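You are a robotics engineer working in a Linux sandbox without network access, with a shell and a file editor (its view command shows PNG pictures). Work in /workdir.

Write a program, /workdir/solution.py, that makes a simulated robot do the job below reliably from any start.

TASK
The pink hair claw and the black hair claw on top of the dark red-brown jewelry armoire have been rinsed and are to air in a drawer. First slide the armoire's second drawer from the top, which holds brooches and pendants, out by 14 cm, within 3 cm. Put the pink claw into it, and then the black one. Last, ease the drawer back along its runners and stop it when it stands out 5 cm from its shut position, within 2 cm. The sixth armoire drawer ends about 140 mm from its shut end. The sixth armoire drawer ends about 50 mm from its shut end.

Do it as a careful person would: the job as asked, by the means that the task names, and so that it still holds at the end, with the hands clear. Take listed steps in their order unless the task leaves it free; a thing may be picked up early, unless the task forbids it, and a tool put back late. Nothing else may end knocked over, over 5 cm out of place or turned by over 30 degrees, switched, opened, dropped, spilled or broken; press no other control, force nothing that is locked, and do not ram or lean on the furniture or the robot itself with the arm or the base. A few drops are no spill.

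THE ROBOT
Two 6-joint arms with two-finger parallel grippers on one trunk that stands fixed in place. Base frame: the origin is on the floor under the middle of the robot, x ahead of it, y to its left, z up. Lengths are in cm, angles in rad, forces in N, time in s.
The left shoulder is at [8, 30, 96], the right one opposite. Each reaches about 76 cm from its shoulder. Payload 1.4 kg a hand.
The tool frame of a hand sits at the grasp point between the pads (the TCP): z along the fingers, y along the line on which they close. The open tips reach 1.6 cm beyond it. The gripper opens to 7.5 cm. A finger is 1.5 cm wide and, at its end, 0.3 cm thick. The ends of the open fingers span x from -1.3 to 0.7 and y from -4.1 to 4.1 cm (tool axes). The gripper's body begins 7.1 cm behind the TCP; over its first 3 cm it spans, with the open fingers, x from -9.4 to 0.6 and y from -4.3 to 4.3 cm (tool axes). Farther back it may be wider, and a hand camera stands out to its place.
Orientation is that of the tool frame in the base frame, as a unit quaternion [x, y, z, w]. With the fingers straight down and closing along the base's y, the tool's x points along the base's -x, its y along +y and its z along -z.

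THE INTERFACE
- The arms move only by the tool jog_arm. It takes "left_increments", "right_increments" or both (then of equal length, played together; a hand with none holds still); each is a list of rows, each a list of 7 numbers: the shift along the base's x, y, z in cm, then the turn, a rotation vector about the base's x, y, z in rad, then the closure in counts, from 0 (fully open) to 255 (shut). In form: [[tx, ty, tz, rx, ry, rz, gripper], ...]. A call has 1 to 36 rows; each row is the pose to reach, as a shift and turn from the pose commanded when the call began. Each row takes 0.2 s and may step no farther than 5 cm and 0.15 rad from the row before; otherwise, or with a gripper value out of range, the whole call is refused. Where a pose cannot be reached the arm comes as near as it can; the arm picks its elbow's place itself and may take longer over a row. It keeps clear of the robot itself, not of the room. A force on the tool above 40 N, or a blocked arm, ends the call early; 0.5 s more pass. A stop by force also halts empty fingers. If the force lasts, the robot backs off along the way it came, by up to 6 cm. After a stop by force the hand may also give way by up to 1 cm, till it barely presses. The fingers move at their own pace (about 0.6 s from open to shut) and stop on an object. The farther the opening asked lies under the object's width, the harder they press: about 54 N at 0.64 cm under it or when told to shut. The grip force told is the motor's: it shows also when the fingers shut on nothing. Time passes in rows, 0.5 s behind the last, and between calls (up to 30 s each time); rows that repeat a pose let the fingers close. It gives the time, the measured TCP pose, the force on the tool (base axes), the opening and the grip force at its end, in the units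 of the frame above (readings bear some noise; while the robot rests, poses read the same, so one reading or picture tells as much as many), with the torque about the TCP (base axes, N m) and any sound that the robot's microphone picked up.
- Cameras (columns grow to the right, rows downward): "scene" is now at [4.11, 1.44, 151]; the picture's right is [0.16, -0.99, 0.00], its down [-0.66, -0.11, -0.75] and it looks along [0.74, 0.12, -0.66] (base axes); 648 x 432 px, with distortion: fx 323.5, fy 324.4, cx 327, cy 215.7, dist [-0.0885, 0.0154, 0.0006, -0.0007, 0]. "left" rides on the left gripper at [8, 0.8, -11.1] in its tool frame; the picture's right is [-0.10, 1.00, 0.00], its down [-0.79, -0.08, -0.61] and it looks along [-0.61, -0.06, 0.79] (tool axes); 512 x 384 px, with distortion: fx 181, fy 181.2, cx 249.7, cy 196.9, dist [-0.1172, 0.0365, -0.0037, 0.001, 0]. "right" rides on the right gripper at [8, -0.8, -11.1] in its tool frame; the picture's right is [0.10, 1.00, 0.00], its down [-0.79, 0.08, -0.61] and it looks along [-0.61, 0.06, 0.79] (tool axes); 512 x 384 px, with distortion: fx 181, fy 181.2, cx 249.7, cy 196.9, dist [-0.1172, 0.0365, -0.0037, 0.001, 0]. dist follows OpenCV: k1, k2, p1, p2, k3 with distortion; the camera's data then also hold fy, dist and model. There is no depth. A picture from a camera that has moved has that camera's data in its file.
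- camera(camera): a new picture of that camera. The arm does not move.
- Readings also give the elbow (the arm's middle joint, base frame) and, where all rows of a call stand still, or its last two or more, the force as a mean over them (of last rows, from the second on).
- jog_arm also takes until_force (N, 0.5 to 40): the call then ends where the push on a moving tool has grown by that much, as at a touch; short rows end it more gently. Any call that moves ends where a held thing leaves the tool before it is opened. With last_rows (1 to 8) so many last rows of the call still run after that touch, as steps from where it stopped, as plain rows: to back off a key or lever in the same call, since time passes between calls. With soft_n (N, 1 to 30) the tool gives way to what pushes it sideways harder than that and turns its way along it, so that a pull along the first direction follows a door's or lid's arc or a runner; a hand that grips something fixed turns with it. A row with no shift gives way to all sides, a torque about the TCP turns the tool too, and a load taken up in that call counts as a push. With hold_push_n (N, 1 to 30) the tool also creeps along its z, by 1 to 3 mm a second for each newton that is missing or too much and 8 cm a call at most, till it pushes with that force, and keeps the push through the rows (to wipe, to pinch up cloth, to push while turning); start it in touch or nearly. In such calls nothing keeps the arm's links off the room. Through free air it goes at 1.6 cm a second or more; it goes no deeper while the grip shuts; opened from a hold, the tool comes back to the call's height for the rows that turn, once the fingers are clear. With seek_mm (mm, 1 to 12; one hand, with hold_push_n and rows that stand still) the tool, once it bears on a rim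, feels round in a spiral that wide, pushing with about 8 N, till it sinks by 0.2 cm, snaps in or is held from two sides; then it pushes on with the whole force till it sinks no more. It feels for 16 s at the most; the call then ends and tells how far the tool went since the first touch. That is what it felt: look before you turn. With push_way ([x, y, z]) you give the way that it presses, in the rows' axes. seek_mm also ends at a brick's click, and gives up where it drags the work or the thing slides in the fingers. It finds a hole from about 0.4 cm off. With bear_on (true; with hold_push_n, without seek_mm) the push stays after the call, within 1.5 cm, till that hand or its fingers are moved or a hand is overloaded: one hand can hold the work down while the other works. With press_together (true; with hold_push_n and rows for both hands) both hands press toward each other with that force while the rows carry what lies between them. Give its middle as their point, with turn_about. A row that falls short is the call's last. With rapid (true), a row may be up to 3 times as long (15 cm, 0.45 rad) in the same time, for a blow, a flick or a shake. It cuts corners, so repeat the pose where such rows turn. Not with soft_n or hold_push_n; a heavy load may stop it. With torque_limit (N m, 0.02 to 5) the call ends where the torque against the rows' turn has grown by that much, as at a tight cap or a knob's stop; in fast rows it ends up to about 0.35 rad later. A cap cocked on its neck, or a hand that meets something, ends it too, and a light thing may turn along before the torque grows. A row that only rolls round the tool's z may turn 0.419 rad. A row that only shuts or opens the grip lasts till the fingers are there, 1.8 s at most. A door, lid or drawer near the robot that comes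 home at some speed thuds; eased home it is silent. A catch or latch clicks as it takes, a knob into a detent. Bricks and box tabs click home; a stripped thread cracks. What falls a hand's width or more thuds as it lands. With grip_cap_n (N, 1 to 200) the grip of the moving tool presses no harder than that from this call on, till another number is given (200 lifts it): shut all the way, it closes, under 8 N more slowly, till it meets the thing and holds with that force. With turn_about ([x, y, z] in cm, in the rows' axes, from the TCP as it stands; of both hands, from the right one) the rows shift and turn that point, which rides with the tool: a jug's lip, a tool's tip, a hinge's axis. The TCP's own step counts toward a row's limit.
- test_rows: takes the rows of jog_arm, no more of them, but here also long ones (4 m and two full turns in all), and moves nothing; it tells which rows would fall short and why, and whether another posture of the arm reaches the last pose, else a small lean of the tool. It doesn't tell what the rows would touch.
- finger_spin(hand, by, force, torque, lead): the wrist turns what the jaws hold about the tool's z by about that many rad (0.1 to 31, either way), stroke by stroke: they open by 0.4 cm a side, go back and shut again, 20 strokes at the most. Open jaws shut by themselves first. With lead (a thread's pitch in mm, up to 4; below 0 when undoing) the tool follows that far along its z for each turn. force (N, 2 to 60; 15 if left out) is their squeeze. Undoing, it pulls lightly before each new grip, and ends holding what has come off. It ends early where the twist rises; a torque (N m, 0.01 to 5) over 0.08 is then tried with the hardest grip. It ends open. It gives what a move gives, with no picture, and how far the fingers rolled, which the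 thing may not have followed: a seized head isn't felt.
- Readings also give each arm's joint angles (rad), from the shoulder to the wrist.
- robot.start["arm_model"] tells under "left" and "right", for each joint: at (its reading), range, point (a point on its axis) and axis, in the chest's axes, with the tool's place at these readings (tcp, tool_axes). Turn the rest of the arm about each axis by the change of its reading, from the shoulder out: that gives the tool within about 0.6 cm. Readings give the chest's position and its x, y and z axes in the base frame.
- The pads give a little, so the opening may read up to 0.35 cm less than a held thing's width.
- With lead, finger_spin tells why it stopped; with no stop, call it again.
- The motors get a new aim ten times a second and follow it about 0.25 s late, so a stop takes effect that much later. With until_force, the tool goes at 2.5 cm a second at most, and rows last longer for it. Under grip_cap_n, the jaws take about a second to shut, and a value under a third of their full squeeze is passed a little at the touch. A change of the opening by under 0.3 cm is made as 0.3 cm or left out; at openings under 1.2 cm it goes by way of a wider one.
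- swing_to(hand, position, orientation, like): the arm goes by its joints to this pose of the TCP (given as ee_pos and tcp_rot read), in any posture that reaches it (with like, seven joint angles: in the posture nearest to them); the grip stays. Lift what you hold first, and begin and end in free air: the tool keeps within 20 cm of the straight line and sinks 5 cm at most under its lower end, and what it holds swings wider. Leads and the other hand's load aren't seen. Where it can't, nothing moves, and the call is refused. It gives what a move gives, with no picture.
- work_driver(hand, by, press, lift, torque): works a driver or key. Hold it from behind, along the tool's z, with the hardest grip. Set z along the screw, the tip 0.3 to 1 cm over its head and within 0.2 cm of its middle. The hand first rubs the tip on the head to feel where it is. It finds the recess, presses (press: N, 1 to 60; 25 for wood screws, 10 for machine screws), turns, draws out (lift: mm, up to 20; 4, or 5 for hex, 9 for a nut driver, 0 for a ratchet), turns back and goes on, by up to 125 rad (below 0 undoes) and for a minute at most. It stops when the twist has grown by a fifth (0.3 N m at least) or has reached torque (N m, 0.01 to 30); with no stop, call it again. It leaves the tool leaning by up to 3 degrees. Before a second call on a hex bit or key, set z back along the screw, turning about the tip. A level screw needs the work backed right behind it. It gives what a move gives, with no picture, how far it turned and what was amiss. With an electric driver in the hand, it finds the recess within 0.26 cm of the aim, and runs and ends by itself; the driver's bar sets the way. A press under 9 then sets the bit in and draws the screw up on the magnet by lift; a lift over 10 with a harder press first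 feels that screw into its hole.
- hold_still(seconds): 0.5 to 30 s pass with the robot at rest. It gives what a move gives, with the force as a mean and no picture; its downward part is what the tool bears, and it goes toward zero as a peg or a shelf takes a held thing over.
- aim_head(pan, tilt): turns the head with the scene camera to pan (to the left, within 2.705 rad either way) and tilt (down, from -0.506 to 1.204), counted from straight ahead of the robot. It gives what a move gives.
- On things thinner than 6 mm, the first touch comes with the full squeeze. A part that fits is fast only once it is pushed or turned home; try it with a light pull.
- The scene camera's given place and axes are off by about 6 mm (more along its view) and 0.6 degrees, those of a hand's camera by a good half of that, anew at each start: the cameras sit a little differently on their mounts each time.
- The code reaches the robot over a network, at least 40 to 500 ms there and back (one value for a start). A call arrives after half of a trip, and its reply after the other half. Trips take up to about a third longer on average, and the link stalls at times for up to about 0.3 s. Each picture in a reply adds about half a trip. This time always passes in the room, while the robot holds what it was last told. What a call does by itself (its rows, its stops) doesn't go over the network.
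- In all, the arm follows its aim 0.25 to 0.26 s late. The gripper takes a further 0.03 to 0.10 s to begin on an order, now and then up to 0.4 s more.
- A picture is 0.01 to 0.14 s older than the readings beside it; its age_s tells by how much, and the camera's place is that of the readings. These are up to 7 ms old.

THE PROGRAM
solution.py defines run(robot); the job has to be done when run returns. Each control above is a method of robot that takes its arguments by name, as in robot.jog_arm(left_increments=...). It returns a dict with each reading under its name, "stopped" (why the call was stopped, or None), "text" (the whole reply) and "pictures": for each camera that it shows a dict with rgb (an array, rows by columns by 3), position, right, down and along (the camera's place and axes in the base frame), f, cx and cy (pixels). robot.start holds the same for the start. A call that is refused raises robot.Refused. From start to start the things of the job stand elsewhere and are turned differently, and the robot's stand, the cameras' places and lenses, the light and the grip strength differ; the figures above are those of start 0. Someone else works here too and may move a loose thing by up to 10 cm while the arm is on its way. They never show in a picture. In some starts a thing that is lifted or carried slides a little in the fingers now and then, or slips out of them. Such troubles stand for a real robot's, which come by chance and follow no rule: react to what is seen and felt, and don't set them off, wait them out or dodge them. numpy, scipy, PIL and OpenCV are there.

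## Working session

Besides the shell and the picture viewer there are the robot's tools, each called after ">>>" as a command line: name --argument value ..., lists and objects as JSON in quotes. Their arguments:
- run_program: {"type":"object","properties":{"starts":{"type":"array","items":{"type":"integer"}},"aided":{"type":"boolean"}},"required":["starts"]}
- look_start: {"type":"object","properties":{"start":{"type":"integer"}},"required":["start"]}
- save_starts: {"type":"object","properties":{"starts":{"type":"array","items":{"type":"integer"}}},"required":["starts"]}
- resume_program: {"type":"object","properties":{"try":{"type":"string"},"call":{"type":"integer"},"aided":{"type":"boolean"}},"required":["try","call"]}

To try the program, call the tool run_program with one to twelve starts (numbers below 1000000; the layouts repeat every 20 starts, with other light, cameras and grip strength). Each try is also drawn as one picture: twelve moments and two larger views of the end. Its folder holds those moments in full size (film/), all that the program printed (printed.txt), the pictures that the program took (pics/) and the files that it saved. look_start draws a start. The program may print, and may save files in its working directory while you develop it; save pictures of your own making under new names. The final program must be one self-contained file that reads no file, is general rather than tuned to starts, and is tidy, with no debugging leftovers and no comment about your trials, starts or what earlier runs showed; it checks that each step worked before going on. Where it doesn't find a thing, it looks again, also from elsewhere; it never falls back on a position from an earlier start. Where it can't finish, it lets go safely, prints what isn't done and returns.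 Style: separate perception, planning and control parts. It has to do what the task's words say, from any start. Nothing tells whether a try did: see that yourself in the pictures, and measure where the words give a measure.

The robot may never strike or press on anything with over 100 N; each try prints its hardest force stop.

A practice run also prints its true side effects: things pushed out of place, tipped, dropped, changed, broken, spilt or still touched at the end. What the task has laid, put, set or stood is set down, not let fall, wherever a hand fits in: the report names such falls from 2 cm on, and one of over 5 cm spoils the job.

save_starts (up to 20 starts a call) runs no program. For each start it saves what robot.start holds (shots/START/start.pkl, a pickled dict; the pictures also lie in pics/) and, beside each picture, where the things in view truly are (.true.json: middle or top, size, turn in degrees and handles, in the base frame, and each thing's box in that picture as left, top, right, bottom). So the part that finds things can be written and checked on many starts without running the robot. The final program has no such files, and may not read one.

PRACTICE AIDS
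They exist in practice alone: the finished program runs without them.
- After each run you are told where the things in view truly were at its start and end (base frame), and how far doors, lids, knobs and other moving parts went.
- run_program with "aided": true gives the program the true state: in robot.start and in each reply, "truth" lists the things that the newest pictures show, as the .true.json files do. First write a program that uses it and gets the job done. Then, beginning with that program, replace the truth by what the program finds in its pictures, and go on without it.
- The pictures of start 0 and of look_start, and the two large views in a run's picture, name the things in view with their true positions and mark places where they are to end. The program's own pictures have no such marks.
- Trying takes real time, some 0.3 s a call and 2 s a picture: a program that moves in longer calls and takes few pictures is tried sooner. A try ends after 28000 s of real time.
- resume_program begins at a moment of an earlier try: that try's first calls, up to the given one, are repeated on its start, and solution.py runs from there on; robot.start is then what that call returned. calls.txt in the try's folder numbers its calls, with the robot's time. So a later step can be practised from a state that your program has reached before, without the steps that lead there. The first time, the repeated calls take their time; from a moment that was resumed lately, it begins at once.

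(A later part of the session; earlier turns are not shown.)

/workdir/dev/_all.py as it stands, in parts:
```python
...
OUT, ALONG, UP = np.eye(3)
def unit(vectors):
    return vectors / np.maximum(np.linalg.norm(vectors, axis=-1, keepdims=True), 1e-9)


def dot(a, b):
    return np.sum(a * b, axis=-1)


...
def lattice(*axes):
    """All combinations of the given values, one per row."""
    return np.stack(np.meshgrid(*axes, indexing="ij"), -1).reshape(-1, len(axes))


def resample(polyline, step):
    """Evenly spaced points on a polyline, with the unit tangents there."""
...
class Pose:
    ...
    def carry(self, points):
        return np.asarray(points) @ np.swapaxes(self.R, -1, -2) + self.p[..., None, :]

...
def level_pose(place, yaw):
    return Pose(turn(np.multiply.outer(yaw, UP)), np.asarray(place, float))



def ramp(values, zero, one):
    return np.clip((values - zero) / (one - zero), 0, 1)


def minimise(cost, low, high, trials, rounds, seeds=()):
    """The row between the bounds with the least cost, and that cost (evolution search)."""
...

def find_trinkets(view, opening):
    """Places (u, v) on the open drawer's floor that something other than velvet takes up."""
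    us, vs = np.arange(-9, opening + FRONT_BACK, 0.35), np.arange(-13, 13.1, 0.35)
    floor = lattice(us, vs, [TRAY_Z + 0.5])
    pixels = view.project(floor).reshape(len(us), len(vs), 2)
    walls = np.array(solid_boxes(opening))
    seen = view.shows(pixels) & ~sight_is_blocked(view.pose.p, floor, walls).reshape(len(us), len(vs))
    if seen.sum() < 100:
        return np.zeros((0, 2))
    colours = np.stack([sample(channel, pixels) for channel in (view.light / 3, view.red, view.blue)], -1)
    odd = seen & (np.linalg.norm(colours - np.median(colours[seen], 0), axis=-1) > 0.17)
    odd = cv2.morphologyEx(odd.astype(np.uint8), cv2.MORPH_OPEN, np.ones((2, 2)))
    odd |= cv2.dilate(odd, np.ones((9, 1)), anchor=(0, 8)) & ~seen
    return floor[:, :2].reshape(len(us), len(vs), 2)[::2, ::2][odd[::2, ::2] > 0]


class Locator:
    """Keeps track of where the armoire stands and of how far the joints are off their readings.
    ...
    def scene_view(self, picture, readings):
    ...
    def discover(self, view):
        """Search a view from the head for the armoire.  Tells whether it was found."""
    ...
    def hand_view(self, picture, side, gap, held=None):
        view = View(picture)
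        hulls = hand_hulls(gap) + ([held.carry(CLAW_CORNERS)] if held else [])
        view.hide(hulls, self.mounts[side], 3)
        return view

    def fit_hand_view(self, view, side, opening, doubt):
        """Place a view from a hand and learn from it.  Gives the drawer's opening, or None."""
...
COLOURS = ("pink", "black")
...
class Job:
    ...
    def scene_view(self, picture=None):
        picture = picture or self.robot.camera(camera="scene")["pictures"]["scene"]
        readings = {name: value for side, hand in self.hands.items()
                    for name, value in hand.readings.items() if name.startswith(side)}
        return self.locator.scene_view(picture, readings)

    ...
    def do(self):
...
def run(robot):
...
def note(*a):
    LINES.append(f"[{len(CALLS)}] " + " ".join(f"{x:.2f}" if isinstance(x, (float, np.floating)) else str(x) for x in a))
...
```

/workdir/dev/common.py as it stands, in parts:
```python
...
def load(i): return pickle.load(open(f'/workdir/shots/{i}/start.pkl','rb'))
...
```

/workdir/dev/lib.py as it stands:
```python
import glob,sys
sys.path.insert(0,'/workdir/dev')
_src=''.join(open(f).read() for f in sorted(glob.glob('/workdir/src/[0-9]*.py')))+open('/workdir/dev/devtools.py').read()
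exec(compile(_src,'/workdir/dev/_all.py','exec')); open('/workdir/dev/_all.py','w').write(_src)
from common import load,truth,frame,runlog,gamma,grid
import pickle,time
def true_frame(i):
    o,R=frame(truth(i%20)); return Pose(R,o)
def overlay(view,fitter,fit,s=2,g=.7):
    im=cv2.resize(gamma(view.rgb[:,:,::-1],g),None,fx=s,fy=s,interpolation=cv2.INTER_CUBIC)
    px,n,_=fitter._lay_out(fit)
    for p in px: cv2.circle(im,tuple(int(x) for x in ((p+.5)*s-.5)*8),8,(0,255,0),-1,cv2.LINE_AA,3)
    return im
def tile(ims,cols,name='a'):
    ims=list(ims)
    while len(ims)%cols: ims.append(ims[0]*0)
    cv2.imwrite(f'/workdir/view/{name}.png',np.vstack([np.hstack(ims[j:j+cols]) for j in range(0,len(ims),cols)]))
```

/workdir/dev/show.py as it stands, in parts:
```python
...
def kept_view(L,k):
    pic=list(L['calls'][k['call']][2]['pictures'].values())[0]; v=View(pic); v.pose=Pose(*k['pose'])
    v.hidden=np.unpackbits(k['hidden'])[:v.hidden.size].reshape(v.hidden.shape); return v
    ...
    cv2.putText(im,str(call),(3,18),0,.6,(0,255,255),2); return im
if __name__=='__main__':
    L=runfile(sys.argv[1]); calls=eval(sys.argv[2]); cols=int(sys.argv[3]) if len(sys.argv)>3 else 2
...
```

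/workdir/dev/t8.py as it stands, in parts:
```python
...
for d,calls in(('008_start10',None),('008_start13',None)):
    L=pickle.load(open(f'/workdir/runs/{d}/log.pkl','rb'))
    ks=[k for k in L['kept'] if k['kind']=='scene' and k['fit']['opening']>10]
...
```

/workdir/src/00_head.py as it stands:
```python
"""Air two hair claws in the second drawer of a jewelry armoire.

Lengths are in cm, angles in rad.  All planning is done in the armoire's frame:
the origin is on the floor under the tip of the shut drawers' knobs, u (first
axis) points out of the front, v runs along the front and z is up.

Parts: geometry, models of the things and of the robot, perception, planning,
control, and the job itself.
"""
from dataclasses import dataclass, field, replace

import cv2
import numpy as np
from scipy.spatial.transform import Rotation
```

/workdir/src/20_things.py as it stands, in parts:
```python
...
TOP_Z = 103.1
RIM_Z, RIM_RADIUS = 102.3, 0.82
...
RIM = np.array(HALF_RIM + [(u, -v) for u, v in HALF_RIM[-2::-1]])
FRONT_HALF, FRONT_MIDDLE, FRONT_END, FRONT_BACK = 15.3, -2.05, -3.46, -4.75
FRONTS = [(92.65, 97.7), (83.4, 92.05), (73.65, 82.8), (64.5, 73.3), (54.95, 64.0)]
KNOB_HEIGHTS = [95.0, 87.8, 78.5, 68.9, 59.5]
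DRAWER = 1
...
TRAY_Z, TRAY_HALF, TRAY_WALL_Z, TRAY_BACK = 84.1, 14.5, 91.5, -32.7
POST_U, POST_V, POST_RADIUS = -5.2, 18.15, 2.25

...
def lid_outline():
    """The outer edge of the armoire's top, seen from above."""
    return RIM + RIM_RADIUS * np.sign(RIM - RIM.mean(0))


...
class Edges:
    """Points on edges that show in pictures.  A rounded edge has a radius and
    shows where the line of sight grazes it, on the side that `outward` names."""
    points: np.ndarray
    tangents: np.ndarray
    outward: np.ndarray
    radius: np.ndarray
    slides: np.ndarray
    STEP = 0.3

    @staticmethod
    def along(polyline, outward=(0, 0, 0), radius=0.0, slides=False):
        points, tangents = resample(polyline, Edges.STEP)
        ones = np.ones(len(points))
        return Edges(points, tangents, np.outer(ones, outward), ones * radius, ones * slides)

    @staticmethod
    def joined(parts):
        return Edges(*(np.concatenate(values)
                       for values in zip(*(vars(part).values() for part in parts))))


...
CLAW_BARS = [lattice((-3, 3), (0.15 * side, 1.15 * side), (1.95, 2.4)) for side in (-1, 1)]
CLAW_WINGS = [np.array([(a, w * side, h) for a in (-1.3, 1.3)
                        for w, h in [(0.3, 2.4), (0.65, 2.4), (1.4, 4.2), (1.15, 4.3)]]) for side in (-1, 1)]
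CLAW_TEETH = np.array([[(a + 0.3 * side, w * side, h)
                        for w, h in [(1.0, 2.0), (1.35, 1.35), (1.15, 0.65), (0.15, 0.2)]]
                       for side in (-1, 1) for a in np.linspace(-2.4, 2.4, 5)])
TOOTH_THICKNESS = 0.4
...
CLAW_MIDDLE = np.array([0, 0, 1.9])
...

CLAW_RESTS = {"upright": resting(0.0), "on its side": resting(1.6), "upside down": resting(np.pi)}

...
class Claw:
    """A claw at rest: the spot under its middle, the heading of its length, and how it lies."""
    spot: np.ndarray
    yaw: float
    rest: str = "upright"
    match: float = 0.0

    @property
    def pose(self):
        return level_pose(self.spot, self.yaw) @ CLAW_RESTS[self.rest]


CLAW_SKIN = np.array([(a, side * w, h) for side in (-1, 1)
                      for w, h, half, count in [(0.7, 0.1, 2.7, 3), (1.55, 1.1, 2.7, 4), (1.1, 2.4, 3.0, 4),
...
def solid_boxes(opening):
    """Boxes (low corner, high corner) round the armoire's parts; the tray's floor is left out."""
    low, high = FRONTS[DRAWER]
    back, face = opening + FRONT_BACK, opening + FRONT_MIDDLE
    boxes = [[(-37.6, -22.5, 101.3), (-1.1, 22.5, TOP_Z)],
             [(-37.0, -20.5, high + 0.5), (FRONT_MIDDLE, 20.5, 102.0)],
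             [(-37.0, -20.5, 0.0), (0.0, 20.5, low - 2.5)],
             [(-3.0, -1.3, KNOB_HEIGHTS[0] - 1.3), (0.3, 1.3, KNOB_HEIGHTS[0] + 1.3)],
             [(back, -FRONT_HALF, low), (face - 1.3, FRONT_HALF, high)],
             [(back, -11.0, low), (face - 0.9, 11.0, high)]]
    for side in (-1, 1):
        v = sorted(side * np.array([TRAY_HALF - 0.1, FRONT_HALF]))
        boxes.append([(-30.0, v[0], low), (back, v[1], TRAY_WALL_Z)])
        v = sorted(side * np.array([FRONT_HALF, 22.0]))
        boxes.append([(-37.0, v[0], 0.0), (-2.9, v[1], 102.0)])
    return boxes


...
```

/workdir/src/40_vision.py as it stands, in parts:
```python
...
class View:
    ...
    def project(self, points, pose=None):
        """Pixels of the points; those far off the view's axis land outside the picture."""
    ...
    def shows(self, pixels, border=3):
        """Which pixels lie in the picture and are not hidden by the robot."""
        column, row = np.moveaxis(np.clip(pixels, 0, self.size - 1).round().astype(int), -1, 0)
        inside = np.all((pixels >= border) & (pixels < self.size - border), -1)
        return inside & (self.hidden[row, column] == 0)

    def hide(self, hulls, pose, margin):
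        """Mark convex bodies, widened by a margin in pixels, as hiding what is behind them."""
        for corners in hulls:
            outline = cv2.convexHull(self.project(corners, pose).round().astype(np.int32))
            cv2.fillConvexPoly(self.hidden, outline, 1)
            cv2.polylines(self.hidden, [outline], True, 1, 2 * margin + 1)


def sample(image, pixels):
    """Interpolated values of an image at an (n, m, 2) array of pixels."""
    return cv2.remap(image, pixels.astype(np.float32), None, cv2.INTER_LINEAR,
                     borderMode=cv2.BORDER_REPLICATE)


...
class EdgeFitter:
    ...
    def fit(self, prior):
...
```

View /workdir/view/a.png

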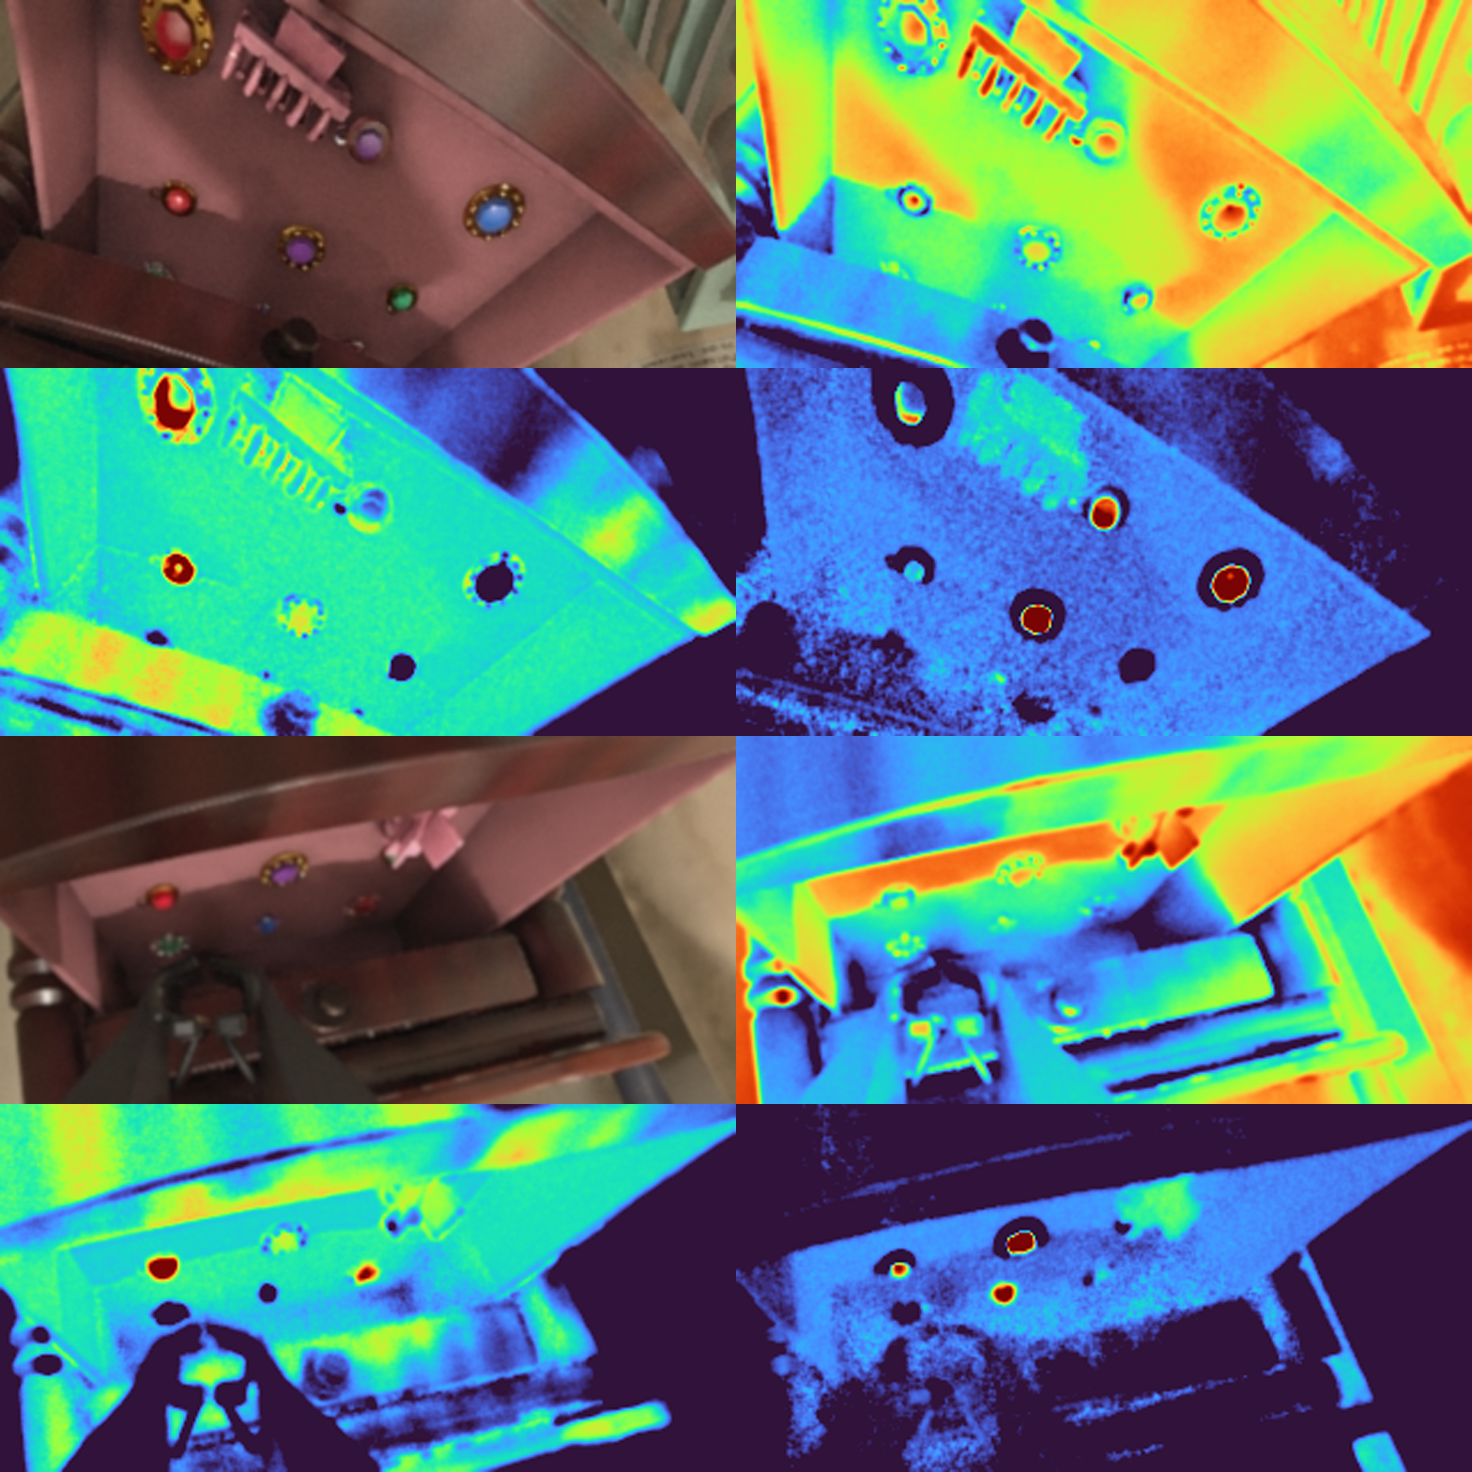

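```bash
cd /workdir && export OMP_NUM_THREADS=1 OPENBLAS_NUM_THREADS=1; cat > dev/prof.py <<'E'
from lib import *
import cProfile,pstats
L=pickle.load(open(sys.argv[1]+'/log.pkl','rb'))
class R:
    start=L['start']; Refused=KeyError; i=0
    def __getattr__(s,name):
        def c(**k):
            while L['calls'][R.i][0]!=name: R.i+=1
            R.i+=1; return L['calls'][R.i-1][2]
        return c
def go():
    try: Job(R()).do()
    except Exception as e: print('end',repr(e),R.i)
cProfile.run('go()','/tmp/p')
pstats.Stats('/tmp/p').sort_stats('cumtime').print_stats(32)
E
python3 dev/prof.py runs/008_start10 | cut -c1-130 | tail -42
```

```text
Mon Dec 28 11:59:39 2026    /tmp/p

         1916212 function calls (1915271 primitive calls) in 75.909 seconds

   Ordered by: cumulative time
   List reduced from 441 to 32 due to restriction <32>

   ncalls  tottime  percall  cumtime  percall filename:lineno(function)
        1    0.000    0.000   75.915   75.915 {built-in method builtins.exec}
        1    0.000    0.000   75.915   75.915 <string>:1(<module>)
        1    0.000    0.000   75.915   75.915 /workdir/dev/prof.py:11(go)
        1    0.003    0.003   74.656   74.656 /workdir/dev/_all.py:1463(do)
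        2    0.000    0.000   59.357   29.678 /workdir/dev/_all.py:1400(stow)
       60    0.129    0.002   45.319    0.755 /workdir/dev/_all.py:99(minimise)
       20    0.001    0.000   37.466    1.873 /workdir/dev/_all.py:981(best_stroke)
      276    0.047    0.000   37.249    0.135 /workdir/dev/_all.py:983(<lambda>)
        4    0.000    0.000   32.033    8.008 /workdir/dev/_all.py:1105(plan_set_down)
       72    9.282    0.129   31.933    0.444 /workdir/dev/_all.py:1115(lay_out)
       29    0.001    0.000   26.162    0.902 /workdir/dev/_all.py:616(fit)
        2    0.000    0.000   23.770   11.885 /workdir/dev/_all.py:1444(put)
       29    0.263    0.009   21.147    0.729 /workdir/dev/_all.py:569(_search)
        2    0.000    0.000   20.958   10.479 /workdir/dev/_all.py:1085(plan_transfer)
       20    0.001    0.000   20.330    1.016 /workdir/dev/_all.py:1309(look_from_hand)
       20    0.018    0.001   18.923    0.946 /workdir/dev/_all.py:852(fit_hand_view)
      609    4.299    0.007   18.640    0.031 /workdir/dev/_all.py:577(rate)
      448    0.248    0.001   11.977    0.027 /workdir/dev/_all.py:941(room)
     1421    7.281    0.005   11.837    0.008 /workdir/dev/_all.py:558(_look_up)
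        2    0.002    0.001   10.740    5.370 /workdir/dev/_all.py:1348(slide_drawer)
      616   10.113    0.016   10.536    0.017 /workdir/dev/_all.py:908(clearance)
        2    0.001    0.001    9.368    4.684 /workdir/dev/_all.py:1417(take)
    36240    9.303    0.000    9.303    0.000 {method 'reduce' of 'numpy.ufunc' objects}
      352    0.005    0.000    8.831    0.025 /workdir/dev/_all.py:947(check)
        3    0.000    0.000    7.150    2.383 /workdir/dev/_all.py:1317(survey_claws)
        2    0.000    0.000    6.765    3.383 /workdir/dev/_all.py:1363(slide_by_knob)
        6    0.000    0.000    5.952    0.992 /workdir/dev/_all.py:1301(look_from_head)
        6    0.003    0.001    5.352    0.892 /workdir/dev/_all.py:836(fit_scene_view)
    29468    0.023    0.000    4.908    0.000 {built-in method builtins.max}
      145    0.001    0.000    4.284    0.030 /workdir/dev/_all.py:629(<genexpr>)
      116    0.231    0.002    4.283    0.037 /workdir/dev/_all.py:595(_settle)
```

```bash
cd /workdir && cp -r src src_v1 && cat > src/44_claws.py <<'E'


class ClawFinder:
    """Finds claws on a level surface by laying their outline on maps of evidence for each colour.

    Evidence runs from -0.4 (something else) to 0.6 (the claw); `known` marks where it counts."""
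    PIXELS_PER_CM = 12
    ENOUGH_MATCH = 0.45

    def __init__(self, view, low, high, evidence, known):
        self.view, self.low, self.high = view, np.array(low), np.array(high)
        self.maps = {colour: (np.dstack([values - 0.4, np.ones_like(values)]) * known[colour][..., None])
                     .astype(np.float32) for colour, values in evidence.items()}

    def _cover(self, colour, poses):
        """For each pose, within the claw's outline: the summed evidence, the known area, the area."""
        view = self.view
        pixels = view.project(poses.carry(np.vstack([*CLAW_BARS, *CLAW_WINGS, *CLAW_TEETH])))
        corner = np.clip(pixels.min((0, 1)), -50, view.size).astype(int) - 4
        size = np.clip(pixels.max((0, 1)), corner + 1, view.size + 50).astype(int) - corner + 8
        scale = view.focal[0] / max(3.0, (poses.p.mean(0) - view.pose.p) @ view.pose.R[:, 2])
        zoom = self.PIXELS_PER_CM / scale
        patch = cv2.warpAffine(self.maps[colour], np.c_[np.eye(2), -corner] * zoom, (size * zoom).astype(int))
        results = []
        for points in ((pixels - corner) * zoom).round().astype(np.int32):
            mask = np.zeros(patch.shape[:2], np.uint8)
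            for slab in points[:32].reshape(4, 8, 2):
                cv2.fillConvexPoly(mask, cv2.convexHull(slab), 1)
            cv2.polylines(mask, points[32:].reshape(-1, 4, 2), False, 1, int(TOOTH_THICKNESS * self.PIXELS_PER_CM))
            results.append(np.r_[cv2.mean(patch, mask)[:2], 1] * max(1, cv2.countNonZero(mask)))
        return np.transpose(results) / self.PIXELS_PER_CM ** 2

    def _rated(self, colour, claw):
        (total,), (known,), (area,) = self._cover(colour, claw.pose[None])
        return replace(claw, match=total / max(known, 0.5 * area) / 0.6, shown=known / area), total

    def _fit(self, colour, spot, rest):
        def cost(rows):
            return -self._cover(colour, level_pose(spot + rows * [1, 1, 0], rows[:, 2]) @ CLAW_RESTS[rest])[0]

        half_turns = 2 if rest == "on its side" else 1
        best, _ = minimise(cost, (-2.5, -2.5, -0.4), (2.5, 2.5, half_turns * np.pi + 0.4), 70, 9)
        return self._rated(colour, Claw(spot + best * [1, 1, 0], best[2], rest))

    def _likely_spots(self, colour, count):
        us, vs = (np.arange(low - 5, high + 5, 0.5) for low, high in zip(self.low[:2], self.high[:2]))
        places = lattice(us, vs, [self.low[2]]).reshape(len(us), len(vs), 3)
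        pixels = self.view.project(places + 1.6 * UP)
        chart = sample(self.maps[colour], pixels)[..., 0] * self.view.shows(pixels)
        chart = cv2.GaussianBlur(chart, (0, 0), 2.5) - 0.3 * cv2.GaussianBlur(chart + 0.4, (0, 0), 9)
        chart[np.any((places < self.low) | (places > self.high), -1)] = -1
        for _ in range(count):
            row, column = np.unravel_index(chart.argmax(), chart.shape)
            if chart[row, column] > -0.05:
                yield places[row, column]
            cv2.circle(chart, (int(column), int(row)), 12, -1, -1)

    def find(self, colour):
        """The claw of that colour, or None if it doesn't show on the surface."""
        found = []
        for spot in self._likely_spots(colour, 2):
            fits = [self._fit(colour, spot, rest) for rest in CLAW_RESTS]
            found.append(max(fits, key=lambda fit: fit[1] * (1.08 if fit[0].rest == "upright" else 1))[0])
        best = max(found, key=lambda claw: claw.match, default=None)
        note("  found", colour, [(c.spot.round(1), round(c.yaw, 2), c.rest, round(c.match, 2), round(c.shown, 2)) for c in found])  # dev
        return best if best and best.match > self.ENOUGH_MATCH else None

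    def refine(self, colour, claw, reach):
        """The claw, moved by up to `reach` cm (also in height) to where this view has it."""
        sight = unit(claw.spot + CLAW_MIDDLE - self.view.pose.p)

        def cost(rows):
            poses = level_pose(claw.spot + rows[:, :3], claw.yaw + rows[:, 3]) @ CLAW_RESTS[claw.rest]
            doubt = 0.02 * dot(rows[:, :2], rows[:, :2]) + 0.12 * (rows[:, :3] @ sight) ** 2 + 0.2 * rows[:, 3] ** 2
            return doubt * (1.6 / reach) ** 2 + 0.1 * rows[:, 2] ** 2 - self._cover(colour, poses)[0] / area

        area = self._cover(colour, claw.pose[None])[2, 0]
        bounds = np.array([reach, reach, 1.0, 0.25 * reach])
        best, _ = minimise(cost, -bounds, bounds, 60, 10, [np.zeros(4)])
        return self._rated(colour, Claw(claw.spot + best[:3], claw.yaw + best[3], claw.rest))[0]


class TopFinder(ClawFinder):
    """Finds claws against the red wood of the top.  Where little wood shows, `wood` gives its colour."""

    def __init__(self, view, wood=None):
        on_top = view.region(np.c_[RIM, np.full(len(RIM), TOP_Z)])
        unhidden = view.hidden == 0
        channels = np.stack([view.light, view.red, view.blue], -1)
        bare = on_top & unhidden & (view.red > 0.35)
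        self.wood = np.median(channels[bare], 0) if wood is None or bare.sum() > 200 else wood
        light, red, blue = np.moveaxis(channels - self.wood, -1, 0)
        pink = ramp(blue + 0.38 * red, 0.08, 0.2) * ramp(light, -1.2, -0.6)
        dark = ramp(-red - 0.35 * light, 0.17, 0.47) * (1 - pink) * ramp(blue, -0.1, 0.05)
        glare = ramp(-red, 0.38, 0.5) * ramp(blue, 0.05, 0.15)
        black = np.where(on_top, np.maximum(dark, 0.7 * glare), dark)
        super().__init__(view, (-36, -22, TOP_Z), (-1.5, 22, TOP_Z), {"pink": pink, "black": black},
                         {"pink": unhidden, "black": unhidden & (on_top | (dark < 0.4))})


class TrayFinder(ClawFinder):
    """Finds claws and trinkets against the pink velvet of the open drawer."""

    def __init__(self, view, opening):
        front, rim_z = opening + FRONT_BACK, FRONTS[DRAWER][1]
        mouth = lattice((FRONT_MIDDLE, front), (-TRAY_HALF, TRAY_HALF), [rim_z])[[0, 1, 3, 2, 0]]
        lid = np.c_[lid_outline(), np.full(len(RIM), RIM_Z)]
        self.inside = view.region(mouth) & ~view.region(lid) & (view.hidden == 0)
        self.inside &= ~view.hull(lattice(*np.transpose(TOP_KNOB_BOX)))
        smooth = np.log(cv2.GaussianBlur(view.rgb, (0, 0), 0.9) + 3)
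        tints = smooth[..., ::2] - smooth[..., 1:2]
        self.tints = tints - (np.median(tints[self.inside], 0) if self.inside.any() else 0)
        self.bright = view.light - (np.median(view.light[self.inside]) if self.inside.any() else 0)
        red, blue = np.moveaxis(self.tints, -1, 0)
        pink = ramp(blue, 0.015, 0.06) * ramp(blue, 0.26, 0.18) * ramp(np.abs(red), 0.3, 0.2)
        black = ramp(-red, 0.15, 0.3) * ramp(np.abs(blue), 0.25, 0.15) * ramp(self.bright, 0.4, 0.1)
        super().__init__(view, (-8, 1.5 - TRAY_HALF, TRAY_Z), (front - 1.5, TRAY_HALF - 1.5, TRAY_Z),
                         {"pink": pink * ramp(self.bright, -1.1, -0.7), "black": black},
                         {"pink": self.inside, "black": self.inside})

    def trinkets(self):
        """Places on the drawer's floor that something other than velvet takes up."""
        us, vs = np.arange(self.low[0], self.high[0] + 1.5, 0.3), np.arange(self.low[1], self.high[1], 0.3)
        places = lattice(us, vs, [TRAY_Z + 0.4]).reshape(len(us), len(vs), 3)
        odd = self.inside & (np.linalg.norm(self.tints, axis=-1) > 0.18) & (self.bright > -1.0)
        pixels = self.view.project(places)
        chart = (sample(odd.astype(np.uint8), pixels) > 0) & self.view.shows(pixels)
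        return places[cv2.morphologyEx(chart.astype(np.uint8), cv2.MORPH_OPEN, np.ones((3, 3))) > 0]
E
python3 - <<'E'
import re
def sub(f,a,b,n=1):
    s=open(f).read(); assert a in s,(f,a); open(f,'w').write(s.replace(a,b) if n==0 else s.replace(a,b,n))
sub('src/00_head.py','from scipy.spatial.transform import Rotation\n','from scipy.spatial import KDTree\nfrom scipy.spatial.transform import Rotation\n')
sub('src/40_vision.py','''    def hide(self, hulls''','''    def region(self, outline):
        """The pixels within a closed polyline."""
        mask = np.zeros_like(self.hidden)
        cv2.fillPoly(mask, [self.project(resample(outline, 0.5)[0]).round().astype(np.int32)], 1)
        return mask > 0

    def hull(self, corners):
        """The pixels that a small convex body covers."""
        mask = np.zeros_like(self.hidden)
        cv2.fillConvexPoly(mask, cv2.convexHull(self.project(corners).round().astype(np.int32)), 1)
        return mask > 0

    def hide(self, hulls''')
sub('src/20_things.py','POST_U, POST_V','TOP_KNOB_BOX = [(-3.0, -1.3, KNOB_HEIGHTS[0] - 1.3), (0.3, 1.3, KNOB_HEIGHTS[0] + 1.3)]\nPOST_U, POST_V')
sub('src/20_things.py','             [(-3.0, -1.3, KNOB_HEIGHTS[0] - 1.3), (0.3, 1.3, KNOB_HEIGHTS[0] + 1.3)],\n','             TOP_KNOB_BOX,\n')
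sub('src/20_things.py','''    """A claw at rest: the spot under its middle, the heading of its length, and how it lies."""''','''    """A claw at rest: the spot under its middle, the heading of its length and how it lies;
    and how well it matched a picture that showed that share of it."""''')
sub('src/20_things.py','''    match: float = 0.0

''','''    match: float = 0.0
    shown: float = 1.0

    @property
    def in_tray(self):
        return self.spot[2] < TRAY_WALL_Z

''')
E
cat > dev/t9.py <<'E'
from lib import *
from show import *
def fit_pic(pic,L,side,gap,opening):
    loc=Locator(L['start']); loc.discover(loc.scene_view(L['start']['pictures']['scene'],L['start']))
    v=loc.hand_view(pic,side,gap); o=loc.fit_hand_view(v,side,opening,.3); return v,o
def claw_lines(im,v,c,s):
    C=c.pose
    cv2.polylines(im,((v.project(C.carry(CLAW_TEETH.reshape(-1,3)))+.5)*s).astype(np.int32).reshape(-1,4,2),False,(0,255,255),1)
    for p in CLAW_BARS+CLAW_WINGS: cv2.polylines(im,[cv2.convexHull(((v.project(C.carry(p))+.5)*s).astype(np.int32))],True,(0,255,255),1)
def panels(v,f,s=1.5):
    im=cv2.resize(v.rgb[:,:,::-1].astype(np.uint8),None,fx=s,fy=s)
    for c in COLOURS:
        k=f.find(c)
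        if k: claw_lines(im,v,k,s)
    if hasattr(f,'trinkets'):
        for p in v.project(f.trinkets()) if len(f.trinkets()) else []: cv2.circle(im,tuple((p*s).astype(int)),1,(0,255,0))
    e=np.dstack([f.maps['black'][...,0]+.4*f.maps['black'][...,1],f.maps['pink'][...,1]*.25,f.maps['pink'][...,0]+.4*f.maps['pink'][...,1]])
    return [im,cv2.resize((e*255).clip(0,255).astype(np.uint8),None,fx=s,fy=s)]
if __name__=='__main__':
    import json
    L=pickle.load(open('/workdir/runs/008_start13/log.pkl','rb'))
    f='/workdir/runs/009_start13/pics/051_right'
    pic=json.load(open(f+'.json')); pic['rgb']=cv2.imread(f+'.png')[:,:,::-1]
    v,o=fit_pic(pic,L,'right',0,15.2); print(o)
    ims=panels(v,TrayFinder(v,o))
    L=pickle.load(open('/workdir/runs/008_start10/log.pkl','rb'))
    k=[k for k in L['kept'] if k['call']==70][0]; v=kept_view(L,k)
    ims+=panels(v,TrayFinder(v,15.7))
    tile(ims,2); print('\n'.join(LINES))
E
export OMP_NUM_THREADS=1 OPENBLAS_NUM_THREADS=1; python3 dev/t9.py
```

```text
15.427740878514527
[0] mount left [-0.23 -0.14 -0.  ] 0.94
[0] mount right [-0.26 -0.15  0.25] 0.88
[0] discover 0.53 0.75 268
[0] hand right 0.76 460 tcp moved [ 0.04  0.95  0.35 -0.11  1.38 -0.56] opening 15.43 dq [-0.02 -0.5   0.19 -0.27  1.33  0.25]
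[0]   found pink [(array([ 6.1,  4.9, 84.1]), 1.45, 'on its side', 0.64, 0.97)]
[0]   found black []
[0]   found pink [(array([ 1.9, -7.6, 84.1]), 2.72, 'upright', 0.77, 0.62)]
[0]   found black []
```

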